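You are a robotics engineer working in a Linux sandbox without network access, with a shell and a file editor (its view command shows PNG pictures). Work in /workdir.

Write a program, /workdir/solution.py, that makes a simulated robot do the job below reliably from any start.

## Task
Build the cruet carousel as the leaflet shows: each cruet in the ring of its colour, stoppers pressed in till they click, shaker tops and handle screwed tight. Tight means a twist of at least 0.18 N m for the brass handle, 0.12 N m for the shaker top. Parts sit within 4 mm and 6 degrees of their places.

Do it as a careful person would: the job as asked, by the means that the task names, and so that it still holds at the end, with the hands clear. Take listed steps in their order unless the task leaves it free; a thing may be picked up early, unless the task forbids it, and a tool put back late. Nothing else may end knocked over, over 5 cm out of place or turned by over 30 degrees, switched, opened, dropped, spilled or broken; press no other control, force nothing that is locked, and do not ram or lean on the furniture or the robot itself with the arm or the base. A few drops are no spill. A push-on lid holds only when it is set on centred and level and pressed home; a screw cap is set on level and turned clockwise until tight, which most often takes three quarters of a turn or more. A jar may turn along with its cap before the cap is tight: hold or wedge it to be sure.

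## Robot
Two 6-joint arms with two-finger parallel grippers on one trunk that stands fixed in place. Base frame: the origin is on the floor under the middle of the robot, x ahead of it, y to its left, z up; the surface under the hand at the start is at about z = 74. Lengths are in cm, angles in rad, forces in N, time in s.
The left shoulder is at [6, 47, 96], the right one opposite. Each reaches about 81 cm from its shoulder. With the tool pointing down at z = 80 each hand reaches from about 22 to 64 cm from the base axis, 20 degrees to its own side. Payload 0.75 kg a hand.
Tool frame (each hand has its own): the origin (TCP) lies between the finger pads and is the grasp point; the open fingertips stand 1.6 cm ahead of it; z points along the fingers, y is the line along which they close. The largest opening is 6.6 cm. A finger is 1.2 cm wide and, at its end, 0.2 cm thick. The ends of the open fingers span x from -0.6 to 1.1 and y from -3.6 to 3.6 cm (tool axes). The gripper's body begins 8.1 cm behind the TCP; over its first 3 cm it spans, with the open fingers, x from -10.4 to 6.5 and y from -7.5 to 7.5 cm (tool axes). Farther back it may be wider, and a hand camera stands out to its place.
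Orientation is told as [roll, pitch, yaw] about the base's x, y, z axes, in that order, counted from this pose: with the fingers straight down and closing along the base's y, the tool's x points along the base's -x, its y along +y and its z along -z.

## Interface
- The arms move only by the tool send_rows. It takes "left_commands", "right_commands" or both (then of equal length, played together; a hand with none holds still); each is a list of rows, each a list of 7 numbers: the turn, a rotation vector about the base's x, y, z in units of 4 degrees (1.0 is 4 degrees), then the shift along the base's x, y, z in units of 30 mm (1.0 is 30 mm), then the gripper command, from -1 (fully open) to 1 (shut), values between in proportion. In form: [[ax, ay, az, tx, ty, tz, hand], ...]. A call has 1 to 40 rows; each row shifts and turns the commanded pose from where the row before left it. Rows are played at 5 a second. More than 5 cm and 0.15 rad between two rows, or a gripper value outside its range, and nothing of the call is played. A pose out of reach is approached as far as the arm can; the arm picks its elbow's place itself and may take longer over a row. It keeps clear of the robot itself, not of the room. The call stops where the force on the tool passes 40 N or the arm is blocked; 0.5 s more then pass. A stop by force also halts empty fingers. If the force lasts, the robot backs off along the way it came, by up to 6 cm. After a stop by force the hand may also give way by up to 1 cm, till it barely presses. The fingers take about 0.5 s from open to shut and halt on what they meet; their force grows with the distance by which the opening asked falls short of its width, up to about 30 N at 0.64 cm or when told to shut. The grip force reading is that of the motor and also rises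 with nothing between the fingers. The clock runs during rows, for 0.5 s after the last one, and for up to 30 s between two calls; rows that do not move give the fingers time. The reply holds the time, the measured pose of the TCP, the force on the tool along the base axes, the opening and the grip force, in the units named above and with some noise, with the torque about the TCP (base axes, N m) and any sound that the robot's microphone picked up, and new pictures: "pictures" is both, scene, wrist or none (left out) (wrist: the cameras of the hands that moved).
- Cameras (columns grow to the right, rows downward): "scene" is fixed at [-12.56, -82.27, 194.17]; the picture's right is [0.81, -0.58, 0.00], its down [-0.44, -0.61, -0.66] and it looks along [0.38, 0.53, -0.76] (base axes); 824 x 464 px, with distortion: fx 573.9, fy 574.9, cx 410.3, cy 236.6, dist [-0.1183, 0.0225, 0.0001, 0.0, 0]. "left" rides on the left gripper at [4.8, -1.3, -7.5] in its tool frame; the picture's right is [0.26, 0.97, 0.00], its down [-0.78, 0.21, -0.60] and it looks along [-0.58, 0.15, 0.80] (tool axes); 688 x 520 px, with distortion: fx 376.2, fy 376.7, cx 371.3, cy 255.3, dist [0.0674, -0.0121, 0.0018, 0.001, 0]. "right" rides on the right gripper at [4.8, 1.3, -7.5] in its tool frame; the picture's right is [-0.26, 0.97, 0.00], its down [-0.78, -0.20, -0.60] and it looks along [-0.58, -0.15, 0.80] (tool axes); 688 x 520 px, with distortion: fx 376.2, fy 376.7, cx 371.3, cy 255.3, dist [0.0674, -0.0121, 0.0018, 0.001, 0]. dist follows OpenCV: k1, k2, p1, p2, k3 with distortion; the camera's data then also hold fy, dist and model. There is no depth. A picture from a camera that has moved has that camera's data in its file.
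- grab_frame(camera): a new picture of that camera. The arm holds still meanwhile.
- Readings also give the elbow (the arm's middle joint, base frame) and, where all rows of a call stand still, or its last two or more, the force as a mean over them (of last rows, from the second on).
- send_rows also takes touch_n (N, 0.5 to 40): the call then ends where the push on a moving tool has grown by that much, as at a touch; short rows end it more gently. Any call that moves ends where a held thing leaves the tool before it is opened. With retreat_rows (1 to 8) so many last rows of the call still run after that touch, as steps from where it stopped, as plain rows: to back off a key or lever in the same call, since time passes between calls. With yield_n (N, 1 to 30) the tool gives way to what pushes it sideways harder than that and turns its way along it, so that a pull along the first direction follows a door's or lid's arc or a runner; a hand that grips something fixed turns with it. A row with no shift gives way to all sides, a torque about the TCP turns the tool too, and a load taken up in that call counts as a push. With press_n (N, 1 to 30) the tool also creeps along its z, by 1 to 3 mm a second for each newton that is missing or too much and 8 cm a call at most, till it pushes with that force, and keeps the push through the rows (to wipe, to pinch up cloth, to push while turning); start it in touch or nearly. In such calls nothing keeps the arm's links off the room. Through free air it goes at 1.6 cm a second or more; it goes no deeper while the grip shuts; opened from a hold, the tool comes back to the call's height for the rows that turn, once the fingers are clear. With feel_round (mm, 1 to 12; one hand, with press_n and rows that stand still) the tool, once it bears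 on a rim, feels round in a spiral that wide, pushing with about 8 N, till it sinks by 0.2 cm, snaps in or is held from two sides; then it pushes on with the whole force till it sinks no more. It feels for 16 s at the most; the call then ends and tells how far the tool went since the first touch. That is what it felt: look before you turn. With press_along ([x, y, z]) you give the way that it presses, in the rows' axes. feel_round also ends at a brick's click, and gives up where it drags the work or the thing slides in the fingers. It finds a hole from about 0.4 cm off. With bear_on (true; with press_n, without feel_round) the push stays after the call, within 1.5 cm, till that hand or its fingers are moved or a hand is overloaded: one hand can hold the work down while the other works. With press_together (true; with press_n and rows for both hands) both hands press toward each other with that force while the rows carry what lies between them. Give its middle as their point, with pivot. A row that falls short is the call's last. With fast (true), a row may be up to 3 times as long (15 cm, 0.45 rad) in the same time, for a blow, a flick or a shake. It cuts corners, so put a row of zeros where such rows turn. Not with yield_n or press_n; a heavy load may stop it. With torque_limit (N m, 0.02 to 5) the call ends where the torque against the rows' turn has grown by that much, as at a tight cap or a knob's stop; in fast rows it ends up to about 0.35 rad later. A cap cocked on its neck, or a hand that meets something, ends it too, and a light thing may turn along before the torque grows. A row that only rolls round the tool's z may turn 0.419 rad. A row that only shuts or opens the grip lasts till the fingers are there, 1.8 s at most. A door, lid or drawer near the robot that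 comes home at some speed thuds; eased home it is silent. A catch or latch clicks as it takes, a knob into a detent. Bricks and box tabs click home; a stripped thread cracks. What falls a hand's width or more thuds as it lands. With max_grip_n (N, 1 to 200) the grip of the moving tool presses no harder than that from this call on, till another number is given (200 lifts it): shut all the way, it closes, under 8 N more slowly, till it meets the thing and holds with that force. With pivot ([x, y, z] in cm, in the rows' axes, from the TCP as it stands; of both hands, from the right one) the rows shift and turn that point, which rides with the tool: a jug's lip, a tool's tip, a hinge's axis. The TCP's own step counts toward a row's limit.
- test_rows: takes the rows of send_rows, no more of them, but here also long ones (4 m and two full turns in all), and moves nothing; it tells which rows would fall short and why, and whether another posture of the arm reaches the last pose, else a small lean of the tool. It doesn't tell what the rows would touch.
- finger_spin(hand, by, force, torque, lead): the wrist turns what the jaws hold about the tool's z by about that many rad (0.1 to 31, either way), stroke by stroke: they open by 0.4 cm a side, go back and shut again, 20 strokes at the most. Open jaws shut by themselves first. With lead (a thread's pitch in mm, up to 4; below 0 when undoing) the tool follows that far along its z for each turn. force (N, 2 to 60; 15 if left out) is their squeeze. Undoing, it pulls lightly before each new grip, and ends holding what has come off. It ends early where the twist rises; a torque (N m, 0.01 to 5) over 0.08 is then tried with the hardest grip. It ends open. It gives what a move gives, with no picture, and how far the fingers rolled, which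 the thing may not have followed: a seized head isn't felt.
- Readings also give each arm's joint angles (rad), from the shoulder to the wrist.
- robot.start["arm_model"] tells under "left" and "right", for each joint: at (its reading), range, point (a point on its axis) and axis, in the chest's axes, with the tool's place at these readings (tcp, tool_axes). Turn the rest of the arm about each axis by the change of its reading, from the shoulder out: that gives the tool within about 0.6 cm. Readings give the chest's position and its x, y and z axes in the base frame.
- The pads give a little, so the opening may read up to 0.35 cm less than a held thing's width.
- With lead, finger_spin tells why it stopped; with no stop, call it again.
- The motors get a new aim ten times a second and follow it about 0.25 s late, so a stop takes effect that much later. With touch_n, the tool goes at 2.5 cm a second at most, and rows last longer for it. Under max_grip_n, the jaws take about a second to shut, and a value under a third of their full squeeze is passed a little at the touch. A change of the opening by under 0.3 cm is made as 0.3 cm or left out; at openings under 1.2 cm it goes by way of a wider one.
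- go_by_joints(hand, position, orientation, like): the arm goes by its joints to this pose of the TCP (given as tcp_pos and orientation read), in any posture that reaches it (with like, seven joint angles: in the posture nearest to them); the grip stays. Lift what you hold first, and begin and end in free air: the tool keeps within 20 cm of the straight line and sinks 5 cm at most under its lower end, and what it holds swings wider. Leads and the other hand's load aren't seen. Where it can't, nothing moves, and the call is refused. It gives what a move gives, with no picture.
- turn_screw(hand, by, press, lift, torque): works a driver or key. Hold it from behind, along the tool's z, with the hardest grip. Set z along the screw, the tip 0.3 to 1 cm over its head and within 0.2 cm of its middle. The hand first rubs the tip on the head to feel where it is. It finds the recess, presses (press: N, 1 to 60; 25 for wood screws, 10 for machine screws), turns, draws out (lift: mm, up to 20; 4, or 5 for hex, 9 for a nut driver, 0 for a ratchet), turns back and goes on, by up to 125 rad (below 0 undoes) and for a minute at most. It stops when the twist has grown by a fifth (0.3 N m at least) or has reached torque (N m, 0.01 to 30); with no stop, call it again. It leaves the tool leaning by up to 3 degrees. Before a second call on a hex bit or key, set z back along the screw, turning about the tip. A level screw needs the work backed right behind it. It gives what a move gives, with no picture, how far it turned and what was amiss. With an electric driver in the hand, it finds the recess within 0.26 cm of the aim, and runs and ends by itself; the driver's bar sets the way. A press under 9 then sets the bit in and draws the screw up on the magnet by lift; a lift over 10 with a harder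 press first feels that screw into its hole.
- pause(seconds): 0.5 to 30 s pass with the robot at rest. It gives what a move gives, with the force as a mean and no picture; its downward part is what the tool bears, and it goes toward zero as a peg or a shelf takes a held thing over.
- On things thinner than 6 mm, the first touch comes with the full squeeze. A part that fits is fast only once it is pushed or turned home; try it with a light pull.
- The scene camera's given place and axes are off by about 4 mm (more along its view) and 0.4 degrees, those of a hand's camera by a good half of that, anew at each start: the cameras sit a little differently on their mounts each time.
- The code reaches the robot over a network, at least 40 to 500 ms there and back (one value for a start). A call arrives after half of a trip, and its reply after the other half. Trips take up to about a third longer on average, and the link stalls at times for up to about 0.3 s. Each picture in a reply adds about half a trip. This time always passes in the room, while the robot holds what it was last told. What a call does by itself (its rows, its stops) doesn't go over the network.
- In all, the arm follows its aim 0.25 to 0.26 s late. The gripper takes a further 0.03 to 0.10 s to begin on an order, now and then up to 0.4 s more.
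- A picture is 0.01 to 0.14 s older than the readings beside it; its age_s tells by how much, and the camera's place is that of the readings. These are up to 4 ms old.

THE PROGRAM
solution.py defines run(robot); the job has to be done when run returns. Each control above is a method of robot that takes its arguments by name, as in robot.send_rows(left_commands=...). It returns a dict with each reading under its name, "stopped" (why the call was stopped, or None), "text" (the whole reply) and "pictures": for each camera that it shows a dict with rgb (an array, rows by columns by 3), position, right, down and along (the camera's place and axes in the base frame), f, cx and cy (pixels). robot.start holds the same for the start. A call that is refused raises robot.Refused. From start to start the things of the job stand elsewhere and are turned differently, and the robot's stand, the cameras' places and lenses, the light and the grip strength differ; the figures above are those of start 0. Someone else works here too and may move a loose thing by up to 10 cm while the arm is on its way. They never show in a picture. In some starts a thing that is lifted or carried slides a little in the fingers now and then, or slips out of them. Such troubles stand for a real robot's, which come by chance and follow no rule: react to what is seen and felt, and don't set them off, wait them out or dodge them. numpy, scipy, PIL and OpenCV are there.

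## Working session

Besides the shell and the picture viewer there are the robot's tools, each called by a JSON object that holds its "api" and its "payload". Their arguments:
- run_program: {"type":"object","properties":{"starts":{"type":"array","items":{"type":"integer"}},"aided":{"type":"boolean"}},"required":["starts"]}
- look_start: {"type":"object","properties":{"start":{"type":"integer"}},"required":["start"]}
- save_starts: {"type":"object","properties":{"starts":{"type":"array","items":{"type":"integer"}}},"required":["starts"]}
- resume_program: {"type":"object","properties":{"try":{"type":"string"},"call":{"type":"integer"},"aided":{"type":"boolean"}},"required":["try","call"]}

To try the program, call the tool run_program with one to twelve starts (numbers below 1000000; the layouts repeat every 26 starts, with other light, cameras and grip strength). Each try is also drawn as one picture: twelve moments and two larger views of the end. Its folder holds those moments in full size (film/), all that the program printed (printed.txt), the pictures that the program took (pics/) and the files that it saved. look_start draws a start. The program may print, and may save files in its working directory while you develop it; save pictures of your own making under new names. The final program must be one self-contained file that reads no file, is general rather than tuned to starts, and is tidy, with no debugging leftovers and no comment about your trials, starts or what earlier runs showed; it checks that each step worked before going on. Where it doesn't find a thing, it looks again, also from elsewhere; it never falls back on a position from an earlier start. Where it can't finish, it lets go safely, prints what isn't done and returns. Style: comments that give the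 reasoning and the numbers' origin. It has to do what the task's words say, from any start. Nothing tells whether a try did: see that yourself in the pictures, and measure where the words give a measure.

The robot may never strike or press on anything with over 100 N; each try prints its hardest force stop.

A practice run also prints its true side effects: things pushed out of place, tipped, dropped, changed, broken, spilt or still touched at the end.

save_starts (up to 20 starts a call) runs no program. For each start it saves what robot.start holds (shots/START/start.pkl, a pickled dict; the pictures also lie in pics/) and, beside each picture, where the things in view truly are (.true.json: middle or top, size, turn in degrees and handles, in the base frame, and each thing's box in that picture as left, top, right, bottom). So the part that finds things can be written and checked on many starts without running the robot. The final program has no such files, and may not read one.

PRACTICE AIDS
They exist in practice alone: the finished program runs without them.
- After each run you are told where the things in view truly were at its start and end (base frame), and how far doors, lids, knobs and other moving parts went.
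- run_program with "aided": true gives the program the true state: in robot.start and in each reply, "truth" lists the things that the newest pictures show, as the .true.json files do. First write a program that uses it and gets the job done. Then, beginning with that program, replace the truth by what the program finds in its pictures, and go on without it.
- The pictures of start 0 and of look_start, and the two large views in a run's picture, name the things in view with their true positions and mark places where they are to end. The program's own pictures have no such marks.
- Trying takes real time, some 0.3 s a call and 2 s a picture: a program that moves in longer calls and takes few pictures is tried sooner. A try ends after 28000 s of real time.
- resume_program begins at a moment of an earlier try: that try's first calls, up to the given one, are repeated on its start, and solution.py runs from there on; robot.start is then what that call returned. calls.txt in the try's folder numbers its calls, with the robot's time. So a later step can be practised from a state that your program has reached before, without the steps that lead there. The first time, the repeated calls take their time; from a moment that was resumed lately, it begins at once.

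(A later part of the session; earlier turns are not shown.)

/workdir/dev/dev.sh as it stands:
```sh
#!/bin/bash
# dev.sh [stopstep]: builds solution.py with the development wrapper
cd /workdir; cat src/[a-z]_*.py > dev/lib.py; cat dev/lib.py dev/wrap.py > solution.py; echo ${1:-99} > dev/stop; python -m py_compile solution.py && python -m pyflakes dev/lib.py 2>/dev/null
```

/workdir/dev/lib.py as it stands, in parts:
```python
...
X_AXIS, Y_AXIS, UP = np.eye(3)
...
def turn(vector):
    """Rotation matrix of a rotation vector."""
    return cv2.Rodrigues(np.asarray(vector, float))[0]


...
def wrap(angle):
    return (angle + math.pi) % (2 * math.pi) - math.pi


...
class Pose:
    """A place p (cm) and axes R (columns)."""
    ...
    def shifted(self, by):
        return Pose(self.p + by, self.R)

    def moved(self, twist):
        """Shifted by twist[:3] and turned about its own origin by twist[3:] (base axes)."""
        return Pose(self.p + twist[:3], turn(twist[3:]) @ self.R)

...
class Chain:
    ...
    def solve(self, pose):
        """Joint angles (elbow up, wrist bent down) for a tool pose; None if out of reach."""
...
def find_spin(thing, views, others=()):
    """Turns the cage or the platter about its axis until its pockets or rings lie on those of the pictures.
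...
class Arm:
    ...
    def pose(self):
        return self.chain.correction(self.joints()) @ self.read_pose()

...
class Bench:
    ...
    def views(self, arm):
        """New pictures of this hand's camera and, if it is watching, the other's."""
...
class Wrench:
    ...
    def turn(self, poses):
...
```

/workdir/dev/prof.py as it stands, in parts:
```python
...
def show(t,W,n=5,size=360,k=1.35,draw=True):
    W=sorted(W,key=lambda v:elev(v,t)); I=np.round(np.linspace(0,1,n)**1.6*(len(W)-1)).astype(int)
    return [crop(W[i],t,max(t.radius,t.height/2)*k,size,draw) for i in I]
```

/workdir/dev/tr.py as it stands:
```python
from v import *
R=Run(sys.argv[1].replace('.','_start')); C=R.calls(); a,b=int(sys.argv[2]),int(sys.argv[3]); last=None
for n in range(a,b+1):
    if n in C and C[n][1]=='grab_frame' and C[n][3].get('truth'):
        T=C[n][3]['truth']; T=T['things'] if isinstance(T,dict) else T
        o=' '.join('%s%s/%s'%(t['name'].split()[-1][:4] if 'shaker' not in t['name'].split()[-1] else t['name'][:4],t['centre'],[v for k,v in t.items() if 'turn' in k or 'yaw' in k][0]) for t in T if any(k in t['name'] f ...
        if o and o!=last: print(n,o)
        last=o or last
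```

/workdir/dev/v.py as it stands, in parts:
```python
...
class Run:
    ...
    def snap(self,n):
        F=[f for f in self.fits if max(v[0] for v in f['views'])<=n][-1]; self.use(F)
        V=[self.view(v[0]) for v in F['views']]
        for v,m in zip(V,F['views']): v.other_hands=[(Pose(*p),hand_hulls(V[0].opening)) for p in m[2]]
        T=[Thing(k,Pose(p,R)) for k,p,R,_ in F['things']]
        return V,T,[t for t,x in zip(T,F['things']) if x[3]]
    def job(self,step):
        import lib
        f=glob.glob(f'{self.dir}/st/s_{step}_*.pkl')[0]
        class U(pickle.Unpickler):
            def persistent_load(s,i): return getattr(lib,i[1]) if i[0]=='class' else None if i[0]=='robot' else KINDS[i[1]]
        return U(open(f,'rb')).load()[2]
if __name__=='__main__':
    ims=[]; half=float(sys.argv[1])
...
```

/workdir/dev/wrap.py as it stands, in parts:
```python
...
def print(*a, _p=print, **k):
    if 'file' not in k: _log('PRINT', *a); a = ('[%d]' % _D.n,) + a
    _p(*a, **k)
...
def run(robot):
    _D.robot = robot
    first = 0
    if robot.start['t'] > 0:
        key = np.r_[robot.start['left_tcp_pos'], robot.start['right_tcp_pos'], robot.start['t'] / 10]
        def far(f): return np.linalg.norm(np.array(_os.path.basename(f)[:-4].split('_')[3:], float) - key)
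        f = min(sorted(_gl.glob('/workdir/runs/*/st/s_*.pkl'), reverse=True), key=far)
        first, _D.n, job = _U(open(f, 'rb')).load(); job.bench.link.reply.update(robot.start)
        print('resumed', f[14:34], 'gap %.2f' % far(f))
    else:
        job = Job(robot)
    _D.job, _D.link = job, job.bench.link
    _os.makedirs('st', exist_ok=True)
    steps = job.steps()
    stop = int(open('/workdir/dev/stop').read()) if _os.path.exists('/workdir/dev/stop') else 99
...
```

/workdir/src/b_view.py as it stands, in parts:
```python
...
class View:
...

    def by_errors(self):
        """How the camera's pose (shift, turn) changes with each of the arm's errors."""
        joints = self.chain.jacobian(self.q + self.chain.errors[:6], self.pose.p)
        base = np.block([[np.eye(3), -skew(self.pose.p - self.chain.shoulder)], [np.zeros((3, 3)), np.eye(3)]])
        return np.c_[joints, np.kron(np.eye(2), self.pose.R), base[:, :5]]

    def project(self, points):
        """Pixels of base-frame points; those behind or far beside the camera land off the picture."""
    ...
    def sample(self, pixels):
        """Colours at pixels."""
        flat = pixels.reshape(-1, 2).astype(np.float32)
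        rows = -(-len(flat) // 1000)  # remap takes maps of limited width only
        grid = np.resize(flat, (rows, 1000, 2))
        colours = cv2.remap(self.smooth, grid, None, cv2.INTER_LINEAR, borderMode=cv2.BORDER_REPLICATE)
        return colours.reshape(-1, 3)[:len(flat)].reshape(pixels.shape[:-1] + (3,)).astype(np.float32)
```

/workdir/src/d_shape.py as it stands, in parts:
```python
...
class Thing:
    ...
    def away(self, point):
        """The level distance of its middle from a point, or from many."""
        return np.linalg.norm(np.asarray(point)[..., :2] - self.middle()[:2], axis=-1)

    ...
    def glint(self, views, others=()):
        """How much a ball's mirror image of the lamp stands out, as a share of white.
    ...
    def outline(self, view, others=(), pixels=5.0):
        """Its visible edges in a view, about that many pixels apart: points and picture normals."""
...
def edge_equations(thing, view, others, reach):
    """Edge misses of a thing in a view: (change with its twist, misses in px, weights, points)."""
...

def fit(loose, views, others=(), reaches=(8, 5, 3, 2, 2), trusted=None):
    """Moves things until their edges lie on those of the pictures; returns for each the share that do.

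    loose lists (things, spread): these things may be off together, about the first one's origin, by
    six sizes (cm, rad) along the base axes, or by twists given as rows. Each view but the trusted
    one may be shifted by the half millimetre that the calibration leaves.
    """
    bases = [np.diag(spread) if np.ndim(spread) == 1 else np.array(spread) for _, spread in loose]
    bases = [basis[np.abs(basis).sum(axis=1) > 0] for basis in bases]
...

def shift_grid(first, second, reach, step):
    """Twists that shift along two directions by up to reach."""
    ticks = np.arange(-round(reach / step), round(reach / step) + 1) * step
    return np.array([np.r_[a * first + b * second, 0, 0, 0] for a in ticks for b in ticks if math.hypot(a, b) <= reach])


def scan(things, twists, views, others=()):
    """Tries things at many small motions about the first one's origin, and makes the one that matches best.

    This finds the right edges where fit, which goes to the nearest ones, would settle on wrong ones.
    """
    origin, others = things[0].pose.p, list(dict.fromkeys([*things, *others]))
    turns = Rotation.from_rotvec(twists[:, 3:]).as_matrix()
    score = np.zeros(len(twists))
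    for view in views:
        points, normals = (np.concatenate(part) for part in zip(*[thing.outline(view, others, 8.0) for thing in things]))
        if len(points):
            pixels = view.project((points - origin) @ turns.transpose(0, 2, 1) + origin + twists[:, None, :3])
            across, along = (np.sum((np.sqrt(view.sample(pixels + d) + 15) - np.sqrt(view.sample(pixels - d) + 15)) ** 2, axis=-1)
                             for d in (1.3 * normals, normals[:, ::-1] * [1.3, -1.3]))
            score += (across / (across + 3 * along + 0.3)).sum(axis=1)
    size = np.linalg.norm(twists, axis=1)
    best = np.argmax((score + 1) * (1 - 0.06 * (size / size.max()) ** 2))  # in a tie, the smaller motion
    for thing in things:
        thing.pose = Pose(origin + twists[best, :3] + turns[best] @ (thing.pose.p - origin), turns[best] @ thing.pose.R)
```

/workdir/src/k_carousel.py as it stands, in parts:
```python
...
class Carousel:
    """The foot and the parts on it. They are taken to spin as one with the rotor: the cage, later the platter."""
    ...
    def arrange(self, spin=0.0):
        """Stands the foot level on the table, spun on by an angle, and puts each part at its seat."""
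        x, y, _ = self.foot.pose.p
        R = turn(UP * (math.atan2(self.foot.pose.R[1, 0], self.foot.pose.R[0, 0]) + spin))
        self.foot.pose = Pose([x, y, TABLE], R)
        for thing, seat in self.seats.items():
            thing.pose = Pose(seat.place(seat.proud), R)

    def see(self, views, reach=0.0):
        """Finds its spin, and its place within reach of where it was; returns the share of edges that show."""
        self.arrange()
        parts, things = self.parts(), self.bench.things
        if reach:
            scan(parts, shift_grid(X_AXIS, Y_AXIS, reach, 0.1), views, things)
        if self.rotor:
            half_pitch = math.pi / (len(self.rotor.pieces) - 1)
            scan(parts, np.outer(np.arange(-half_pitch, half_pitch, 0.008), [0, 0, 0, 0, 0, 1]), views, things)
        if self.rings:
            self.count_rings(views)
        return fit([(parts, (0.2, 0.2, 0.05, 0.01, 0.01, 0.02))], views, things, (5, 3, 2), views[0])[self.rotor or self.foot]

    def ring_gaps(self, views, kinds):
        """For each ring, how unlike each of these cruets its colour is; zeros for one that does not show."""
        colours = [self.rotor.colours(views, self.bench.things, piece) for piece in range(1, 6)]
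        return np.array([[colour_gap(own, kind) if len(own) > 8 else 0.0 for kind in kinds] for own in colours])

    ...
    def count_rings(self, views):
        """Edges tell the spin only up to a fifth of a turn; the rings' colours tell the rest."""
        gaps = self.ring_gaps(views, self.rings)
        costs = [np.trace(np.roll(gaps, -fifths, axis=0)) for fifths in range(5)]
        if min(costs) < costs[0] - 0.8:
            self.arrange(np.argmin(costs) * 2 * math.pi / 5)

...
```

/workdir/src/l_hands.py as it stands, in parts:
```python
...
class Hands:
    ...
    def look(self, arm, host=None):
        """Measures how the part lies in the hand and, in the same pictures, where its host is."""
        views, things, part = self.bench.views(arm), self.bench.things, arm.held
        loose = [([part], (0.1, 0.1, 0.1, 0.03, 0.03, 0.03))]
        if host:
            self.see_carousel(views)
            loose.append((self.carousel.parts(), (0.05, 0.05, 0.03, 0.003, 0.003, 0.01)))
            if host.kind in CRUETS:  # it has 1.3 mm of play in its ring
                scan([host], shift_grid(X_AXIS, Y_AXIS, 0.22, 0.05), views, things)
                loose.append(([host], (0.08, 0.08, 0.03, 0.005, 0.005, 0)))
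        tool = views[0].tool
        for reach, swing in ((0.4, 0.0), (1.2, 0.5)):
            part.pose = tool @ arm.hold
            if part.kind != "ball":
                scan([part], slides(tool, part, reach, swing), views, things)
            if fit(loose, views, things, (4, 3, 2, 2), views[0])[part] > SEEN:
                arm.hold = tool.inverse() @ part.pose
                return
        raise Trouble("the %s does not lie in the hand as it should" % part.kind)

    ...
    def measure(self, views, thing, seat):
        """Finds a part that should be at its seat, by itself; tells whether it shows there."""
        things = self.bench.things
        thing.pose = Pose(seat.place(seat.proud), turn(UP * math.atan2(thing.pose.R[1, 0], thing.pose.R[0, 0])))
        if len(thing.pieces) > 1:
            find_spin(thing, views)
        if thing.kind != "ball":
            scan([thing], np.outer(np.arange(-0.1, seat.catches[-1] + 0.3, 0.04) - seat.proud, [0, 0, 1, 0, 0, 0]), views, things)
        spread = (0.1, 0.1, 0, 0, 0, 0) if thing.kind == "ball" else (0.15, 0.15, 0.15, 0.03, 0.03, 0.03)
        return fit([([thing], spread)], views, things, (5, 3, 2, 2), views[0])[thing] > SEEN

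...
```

View /workdir/v/a.png

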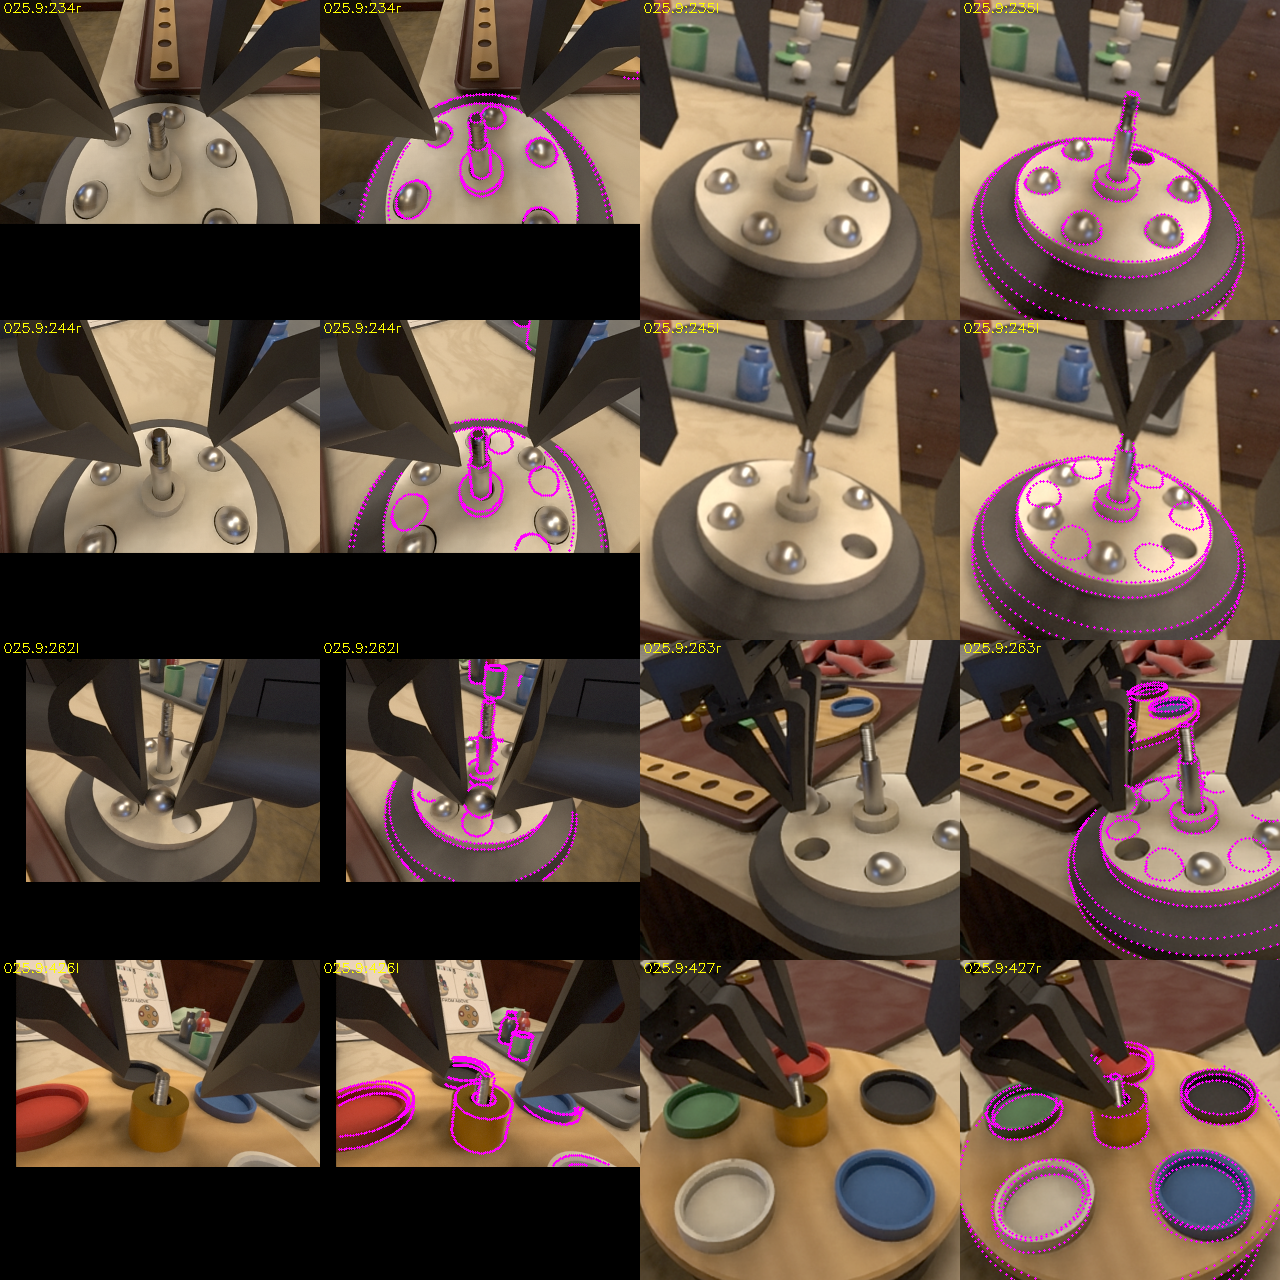

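```bash
cd /workdir; f(){ awk -v a=$2 -v b=$3 '$1>=a && $1<=b' runs/025_start$1/log.txt | sed 's/fit foot.*\(plat [0-9.]*\).* \[/fit \1 [/; s/foot .*\(plat [0-9.]*\).* \[/\1 [/; s/stopped in row/row/; s/; the commanded.*//' | cut -c1-125; }; f 24 474 532 | grep -vE "let_go|park|free_hands"; f 0 405 440 | grep -vE "let_go|park|free_hands" | head -24; cd dev; python tr.py 025.24 470 535 'chilli pot' | cut -c1-100; python v.py 6 025.24:515,531
```

```text
 476  868.2      fit chil 0.43 [0.  0.1 0. ]
 477  870.7    .push R miss [-2.4  0.4 -1.7] F [-2.   0.4  1.8] z 81.80
 478  872.5    .push R miss [-1.9  1.1 -0.7] F [2.1 1.  1.7] z 78.60
 479  873.5    .push R miss [-0.7  0.4  0.7] F [-2.5 -1.1  2. ] z 78.30
 480  875.0    .shut w 3.89 grip 33.0
 481  876.0   >insert R seat[31.62 -5.45 78.63] .
 482  879.8    .watch L[27.04 13.86 92.72]/0.54
 483  881.9    !! row 6 (right hand): the held thing left the tool
 484  882.8 PRINT Trying again, since the chilli slipped out of the hand.
 487  885.5  >miss chilli[ 49.17 -15.59  87.68]
 498  898.5 >spot v chilli 1
 498  898.5    fit chil 0.11 [0.1 0.3 0. ]
 498  898.5    fit chil 0.09 [0.2 0.  0. ]
 498  898.5    fit chil 0.11 [-0.5 -0.1  0. ]
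 498  898.5    fit chil 0.12 [-0.6  0.4  0. ]
 498  898.5    fit chil 0.38 [-0.7 -0.3  0. ]
 498  898.5    fit chil 0.21 [-0.1  0.1  0. ]
 498  898.5    fit chil 0.14 [-0.6  0.   0. ]
 498  898.5    fit chil 0.11 [-0.2 -0.1  0. ]
 498  898.5    fit chil 0.14 [0.1 0.4 0. ]
 498  898.5    fit chil 0.15 [0.1 0.  0. ]
 498  898.5    fit chil 0.16 [0.  0.1 0. ]
 498  898.5    fit chil 0.10 [0.5 0.6 0. ]
 498  898.5    fit chil 0.09 [-0.3  0.   0. ]
 498  898.5    fit chil 0.07 [-0.5  0.2  0. ]
 498  898.5    fit chil 0.08 [0.  0.7 0. ]
 498  898.5    fit chil 0.17 [0.1 0.4 0. ]
 498  898.5    fit chil 0.18 [ 0.1 -0.1  0. ]
 498  898.5    fit chil 0.11 [ 1.4 -0.1  0. ]
 498  898.5    fit chil 0.10 [-0.2 -0.2  0. ]
 498  898.5    fit chil 0.32 [-0.3 -0.2  0. ]
 498  898.5    fit chil 0.10 [0.3 0.3 0. ]
 498  898.5    fit chil 0.11 [0.  0.2 0. ]
 498  898.5    fit chil 0.09 [-0.5  0.2  0. ]
 498  898.5    fit chil 0.11 [ 0.2 -0.3  0. ]
 498  898.5    fit chil 0.16 [ 0.1 -0.2  0. ]
 498  898.5    fit chil 0.19 [ 0.1 -0.1  0. ]
 498  898.5    fit chil 0.18 [ 0.1 -0.1  0. ]
 498  898.5 <spot [chilli[45.64 -6.41 74.  ]] cpu 5
 498  898.5 >fit_one soy vinegar chilli salt pepper
 498  898.5  >mount vinegar[ 55.93 -24.24  74.5 ] seat[29.26  2.22 78.58] plan(2.30 r 0.15)
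 498  898.5   >pick vinegar[ 55.93 -24.24  74.5 ] plan(2.30 r 0.15)
 500  906.1      fit vine 0.56 [ 0.  -0.2  0. ]
 501  908.0    .push R miss [-1.5  2.4 -0.7] F [-6.3 -3.9  1.4] z 82.12
 502  909.9    .push R miss [0.1 2.5 1.8] F [1.1 0.7 2.5] z 78.92
 503  910.9    .push R miss [0.  2.3 1.8] F [1.4 1.  2.1] z 78.62
 504  912.4    .shut w 3.85 grip 33.1
 505  913.4   >insert R seat[29.26  2.22 78.58] .
 506  916.8    .watch L[18.16 18.36 93.72]/0.56
 508  923.8    .approach R miss [ 0.8 -1.2 -0.9] F [-0.8  0.7  1.8] z 84.61
 510  923.8      fit plat 0.37 [-0.4 -0.   0.5]
 510  923.8      fit vine 0.27 plat 0.38 [-0.1  0.1  0.1]
 510  923.8    .look hold [0.99 0.01 4.34] tilt 0.1 w 3.85
 511  926.2    .approach R miss [-0.1 -0.1  0.9] F [1.1 0.4 1.9] z 84.22
 512  927.2    .push R miss [-0.2 -1.2 -1.6] F [-1.7 -6.4  1.1] z 83.37
 513  928.0    .push R miss [0.6 0.8 0.8] F [0.9 2.3 4.3] z 82.85
 518  931.5     fit plat 0.37 [ 0.2 -0.2  0.5]
 518  931.5     fit vine 0.37 [-0.5 -0.8  1.7]
 518  931.5   .measure vinegar True off [-0.5 -0.8  1.1] tilt 0.4
 518  931.5 == STEP 18 cruet cpu 66 MB 291
 518  931.5 >fit_one soy vinegar chilli salt pepper
 518  931.5  >mount chilli[45.64 -6.41 74.  ] seat[31.56 -5.42 78.58] plan(1.99 r 0.15)
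 518  931.5   >pick chilli[45.64 -6.41 74.  ] plan(1.99 r 0.15)
 520  937.9      fit chil 0.28 [-0.1  0.1  0. ]
 521  940.5    .push R miss [-1.7 -0.8 -6.4] F [11.6 11.6 -2.4] z 81.42
 522  942.9    .push R miss [-4.4 -1.8 -4.1] F [-5.1 -5.   2.2] z 78.22
 523  943.9    .push R miss [-2.2 -1.6 -2.6] F [-7.4 -7.6  1.8] z 77.92
 524  945.3    .shut w 3.78 grip 33.1
 525  947.3   >insert R seat[31.56 -5.42 78.58] .
 527  956.2    .watch L[15.8   6.41 92.63]/0.54
 529  961.0    .approach R miss [4.1 1.7 5.4] F [-0.9 -1.4  7.6] z 83.98
 531  961.0      fit plat 0.26 [0.1 0.5 0.2]
 531  961.0      fit chil 0.15 plat 0.30 [-0.3  0.3  0.5]
 531  961.0      fit chil 0.21 plat 0.35 [-0.1  0.4  0.3]
 531  961.0 PRINT Trying again, since the chilli does not lie in the hand as it should.
 405  815.3      fit pepp 0.55 [0.2 0.3 0. ]
 406  818.4    .push R miss [-0.1  0.1  1.1] F [0.6 0.4 2.3] z 81.60
 407  820.4    .push R miss [ 0.1 -1.5 -0.3] F [1.  0.9 3.2] z 78.40
 408  821.5    .push R miss [-0.1 -1.   0.6] F [1.1 0.2 2.1] z 78.10
 409  823.1    .shut w 3.84 grip 29.7
 410  824.2   >insert R seat[ 29.96 -14.38  78.58] .
 411  827.7    .watch L[20.61  3.08 92.61]/0.54
 412  829.9    !! row 5 (right hand): the held thing left the tool
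 413  831.0 PRINT Trying again, since the pepper slipped out of the hand.
 416  834.1  >miss pepper[ 39.98 -27.53  80.65]
 427  850.9 >spot v pepper 1
 427  850.9    fit pepp 0.56 [0.5 0.4 0. ]
 427  850.9    fit pepp 0.11 [-0.1  0.1  0. ]
 427  850.9    fit pepp 0.19 [ 0.1 -0.2  0. ]
 427  850.9    fit pepp 0.11 [0.1 0.  0. ]
 427  850.9 <spot [pepper[ 40.73 -29.59  74.5 ]] 
 427  850.9 >fit_one soy vinegar chilli salt pepper
 427  850.9  >mount pepper[ 40.73 -29.59  74.5 ] seat[ 29.96 -14.38  78.58] plan(2.48 r 0.00)
 427  850.9   >pick pepper[ 40.73 -29.59  74.5 ] plan(2.48 r 0.00)
 429  853.8      fit pepp 0.51 [-0.3  0.   0. ]
 430  856.3    .push R miss [2.4 0.1 0.6] F [1.2 0.3 2.4] z 81.60
 431  858.3    .push R miss [2.1 1.6 0.8] F [1.3 0.5 2.7] z 78.40
 432  859.5    .push R miss [1.3 1.8 1. ] F [1.3 1.2 2.8] z 78.10
 433  861.2    .shut w 3.84 grip 29.8
472 pot[49.3, -15.3, 76.9]/-90.0 lid[41.0, -22.7, 75.9]/-90.0
492 pot[45.5, -5.9, 76.4]/136.0 lid[41.0, -22.7, 75.9]/-90.0
530 pot[31.7, -5.1, 81.7]/46.0 lid[41.0, -22.7, 75.9]/-90.0
```

View /workdir/v/a.png

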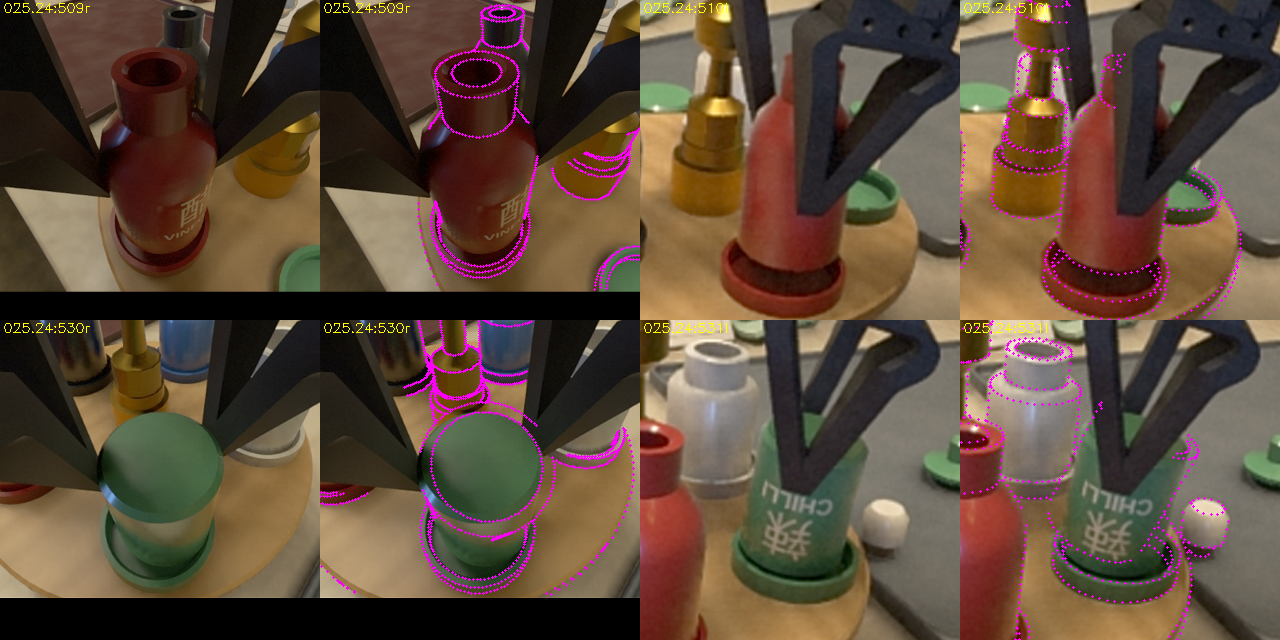

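```bash
cd /workdir
python - <<'EOF'
import re
def sub(f,a,b,n=1):
    s=open(f).read(); assert s.count(a)>=1,(f,a); open(f,'w').write(s.replace(a,b) if n==0 else s.replace(a,b,n))
sub('src/b_view.py','''    def by_errors(self):''','''    def shift(self, by):
        self.tool, self.pose = self.tool.shifted(by), self.pose.shifted(by)

    def by_errors(self):''')
s=open('src/d_shape.py').read()
i=s.index('def fit(loose'); j=s.index('def shift_grid')
s=s[:i]+'''def fit(loose, views, others=(), reaches=(8, 5, 3, 2, 2), close=False):
    """Moves things until their edges lie on those of the pictures; returns for each the share that do.

    loose lists (things, spread): these things may be off together, about the first one's origin, by
    six sizes (cm, rad) along the base axes, or by twists given as rows. Each view may be off by the
    half millimetre that the calibration leaves. In close work, though, places count as the working
    hand sees them: its view, the first, stays, and the others are shifted to agree with it.
    """
    bases = [np.diag(spread) if np.ndim(spread) == 1 else np.array(spread) for _, spread in loose]
    bases = [basis[np.abs(basis).sum(axis=1) > 0] for basis in bases]
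    ends = np.cumsum([0] + [len(basis) for basis in bases])
    twists = {thing: np.zeros((ends[-1], 6)) for group, _ in loose for thing in group}
    for (group, _), basis, first in zip(loose, bases, ends):
        for thing in group:
            swing = np.cross(basis[:, 3:], thing.pose.p - group[0].pose.p)
            twists[thing][first:first + len(basis)] = np.c_[basis[:, :3] + swing, basis[:, 3:]]
    total, others = np.zeros(ends[-1]), list(dict.fromkeys([*twists, *others]))
    gives = [0.0] + [0.1] * (len(views) - 1) if close else [0.05] * len(views)
    drifts = np.zeros((len(views), 3))
    for reach in reaches:
        H, g, solutions = np.eye(len(total)), -total, []
        tally = {thing: np.array([0.0, 5.0]) for thing in twists}
        for view, give, drift in zip(views, gives, drifts):
            N = np.zeros((len(total) + 4,) * 2)
            for thing, twist in twists.items():
                J, offset, weight, _ = edge_equations(thing, view, others, reach)
                A = np.c_[J[:, :3] * give, J @ twist.T, offset]
                N += A.T @ (A * weight[:, None])
                tally[thing] += weight.sum(), len(weight)
            N[:3, -1] -= drift
            solutions.append(np.linalg.solve(N[:3, :3] + np.eye(3), N[:3, 3:]))
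            N = N[3:, 3:] - N[3:, :3] @ solutions[-1]
            H, g = H + N[:-1, :-1], g + N[:-1, -1]
        step = np.linalg.solve(H, g)
        total = total + step
        for thing, twist in twists.items():
            thing.pose = thing.pose.moved(step @ twist)
        for view, give, drift, solved in zip(views, gives, drifts, solutions) if close else ():
            drift += solved @ np.r_[-step, 1.0]
            view.shift(give * solved @ np.r_[step, -1.0])
    # A ball mirrors its surroundings, so its faint edge says little about whether it is there.
    return {thing: thing.glint(views, others) if thing.kind == "ball" else good / count
            for thing, (good, count) in tally.items()}


'''+s[j:]
i=s.index('def scan(things')
s=s[:i]+'''def best_twist(things, twists, views, others):
    """Of many small motions about the first thing's origin the one that matches best, and how well (0..1)."""
    origin, others = things[0].pose.p, list(dict.fromkeys([*things, *others]))
    turns = Rotation.from_rotvec(twists[:, 3:]).as_matrix()
    score, count = np.zeros(len(twists)), 1
    for view in views:
        points, normals = (np.concatenate(part) for part in zip(*[thing.outline(view, others, 8.0) for thing in things]))
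        if len(points):
            pixels = view.project((points - origin) @ turns.transpose(0, 2, 1) + origin + twists[:, None, :3])
            across, along = (np.sum((np.sqrt(view.sample(pixels + d) + 15) - np.sqrt(view.sample(pixels - d) + 15)) ** 2, axis=-1)
                             for d in (1.3 * normals, normals[:, ::-1] * [1.3, -1.3]))
            score, count = score + (across / (across + 3 * along + 0.3)).sum(axis=1), count + len(points)
    # Chance moves the score by a quarter of the count's root; a motion has to gain more than that.
    size = np.linalg.norm(twists, axis=1)
    best = np.argmax(score - 0.6 * math.sqrt(count) * np.sqrt(size / size.max()))
    return twists[best], score[best] / (count + 10)


def scan(things, twists, views, others=()):
    """Moves things by the best of these twists.

    This finds the right edges where fit, which goes to the nearest ones, would settle on wrong ones.
    """
    twist, origin = best_twist(things, twists, views, others)[0], things[0].pose.p
    for thing in things:
        thing.pose = Pose(origin + twist[:3], turn(twist[3:])) @ thing.pose.shifted(-origin)
'''
open('src/d_shape.py','w').write(s)

s=open('src/k_carousel.py').read()
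i=s.index('    def see(self'); j=s.index('    def ring_gaps')
s=s[:i]+'''    def find_spin(self, views, reach):
        """Spins it by up to reach to where it matches best; in sectors, as outlines change with the spin."""
        trials, fine = [], np.outer(np.arange(-13, 14) * 0.008, [0, 0, 0, 0, 0, 1])
        for sector in np.arange(-round(reach / 0.2), round(reach / 0.2) + 1) * 0.2:
            self.arrange(sector)
            twist, score = best_twist(self.parts(), fine, views, self.bench.things)
            trials.append((score - 0.03 * abs(sector), sector + twist[5]))
            self.arrange(-sector)
        self.arrange(max(trials)[1])

    def see(self, views, reach=0.0):
        """Finds its spin, and its place within reach of where it was; returns the share of edges that show."""
        self.arrange()
        parts, things = self.parts(), self.bench.things
        if reach:
            scan(parts, shift_grid(X_AXIS, Y_AXIS, reach, 0.1), views, things)
        if self.rotor:
            self.find_spin(views, math.pi / (len(self.rotor.pieces) - 1))
        # Play in the wrist puts each view off by up to 6 mm of its own.
        shifts = [best_twist(parts, shift_grid(X_AXIS, Y_AXIS, 0.72, 0.08), [view], things)[0][:3] for view in views]
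        for view, shift in zip(views, shifts):
            view.shift(shifts[0] - shift)
        self.foot.pose = self.foot.pose.shifted(shifts[0])
        self.find_spin(views, 0.0)
        if self.rings:
            self.count_rings(views)
        return fit([(parts, (0.2, 0.2, 0.05, 0.01, 0.01, 0.02))], views, things, (4, 3, 2), True)[self.rotor or self.foot]

'''+s[j:]
open('src/k_carousel.py','w').write(s)
sub('src/l_hands.py','(4, 3, 2, 2), views[0])','(4, 3, 2, 2), True)')
sub('src/l_hands.py','(5, 3, 2, 2), views[0])','(5, 3, 2, 2), True)')
EOF
dev/dev.sh; cat > dev/w2.py <<'EOF'
# replays Carousel.see on the recorded looks of each step, and tests presence of every kind at every seat
from v import *
import bisect
def steps_of(R): return sorted((int(os.path.basename(f).split('_')[2]),int(os.path.basename(f).split('_')[1])) for f in glob.glob(R.dir+'/st/s_*.pkl'))
if __name__=='__main__':
  for name in sys.argv[1:]:
    R=Run(name.replace('.','_start')); S=steps_of(R); out=[]; t0=time.process_time(); cnt=0
    for F in R.fits:
        n=max(v[0] for v in F['views']); k=S[bisect.bisect_left([a for a,b in S],n)-1][1]
        if len(F['views'])!=2 or k<3: continue
        V,T,L=R.snap(n); J=R.job(k); C=J.carousel
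        held=[t for t in L[:1] if t.kind!='foot']; J.bench.things=[t for t in T if t.away(C.foot.pose.p)>10]+C.parts()+[t for t in held if not any(p.kind==t.kind and p.away(t.pose.p)<1 for p in C.parts())]
        rot=[t for t in T if t.kind==C.rotor.kind][0]; sp=wrap(math.atan2(rot.pose.R[1,0],rot.pose.R[0,0])-math.atan2(C.foot.pose.R[1,0],C.foot.pose.R[0,0]))
        C.arrange(sp+np.random.default_rng(n).normal()*.1); P=[v.pose.p for v in V]; p0=C.foot.pose.p
        sh=C.see(V); cnt+=1
        d=wrap(math.atan2(C.foot.pose.R[1,0],C.foot.pose.R[0,0])-math.atan2(rot.pose.R[1,0],rot.pose.R[0,0]))
        out.append('%d:%.0f'%(n,100*sh)+(' d%.0f'%math.degrees(d) if abs(d)>.02 else '')+(' o%.0f'%(10*np.linalg.norm(V[1].pose.p-P[1])) if np.linalg.norm(V[1].pose.p-P[1])>.3 else ''))
    print(name,'%.1fs each'%((time.process_time()-t0)/cnt),', '.join(out),flush=True)
EOF
cd dev; (python w2.py 025.9 025.19 025.0 > /tmp/a.txt & python w2.py 025.3 025.24 > /tmp/b.txt; wait); cat /tmp/a.txt /tmp/b.txt
```

```text
025.9 0.3s each 129:55, 137:53, 149:55, 157:64, 169:57, 177:63, 181:56, 191:57, 203:66, 211:42, 223:66, 231:64, 235:57, 245:56 d25, 263:42 d-33, 268:51 d27, 273:46 d28, 278:49 d28, 283:45 d-31, 288:45 d-30, 294:47 d30, 320:51 d28, 343:52 d27, 348:51 d27, 372:48 d26, 377:48 d27, 382:48 d26, 387:50 d-34, 392:54 d26, 397:50 d26, 406:52 d24, 418:37 d28, 427:0 d2
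025.19 0.3s each 100:65, 108:64, 120:69, 128:51, 140:48, 148:60, 160:62, 168:62, 173:69, 183:69, 195:50, 203:56, 215:62, 223:57, 235:61, 245:0 d13, 257:53, 266:49, 277:57, 285:58, 290:57, 298:51 o5, 307:58, 315:54 o5, 324:49 o5, 333:60, 342:52, 350:48 o6, 358:38 o5, 367:57, 382:47, 391:45, 400:53, 408:39 o3
025.0 0.4s each 101:67, 109:63, 121:53, 129:54, 141:51, 149:64, 153:53, 163:58, 175:52, 183:51, 195:51, 203:64, 207:70, 217:68, 229:63, 237:56, 249:41 d4, 260:0 d8, 272:55, 280:48, 291:59, 299:60, 303:51, 312:48, 322:49, 338:48, 348:50, 364:47, 380:48, 397:52, 403:49, 438:55, 446:54, 457:51, 460:53, 468:50, 480:52, 489:54, 501:48, 510:50, 522:41, 531:46, 543:50, 551:43
025.3 0.4s each 100:55, 108:52, 120:58, 128:65, 140:52, 148:56, 160:49, 168:51, 180:47, 188:51, 200:59, 208:54, 220:47, 229:0, 240:53, 248:50, 259:56, 267:54, 272:54, 281:47, 297:42, 307:50, 323:44, 339:45, 355:51, 374:16 d-12 o5, 385:18 d6, 391:55, 404:54, 412:55, 424:43, 432:56, 437:53, 446:54, 476:46, 484:52, 496:47, 505:49, 509:43, 518:53, 531:51, 539:54, 544:42, 553:42, 566:53, 574:52, 586:49, 596:46
025.24 0.4s each 101:45, 109:46, 121:60, 129:59, 141:50, 149:60, 161:54, 169:48, 181:52, 189:58, 194:52, 204:63, 216:53, 224:52, 236:51 d2, 245:0 d-10, 257:51, 265:49, 276:54, 285:58, 290:55, 299:54, 315:55, 331:53, 347:53, 357:55, 373:55, 392:56, 398:55, 411:51, 419:53, 431:50, 439:51, 451:56, 459:51, 464:54, 473:53, 510:41, 518:43, 531:37
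```

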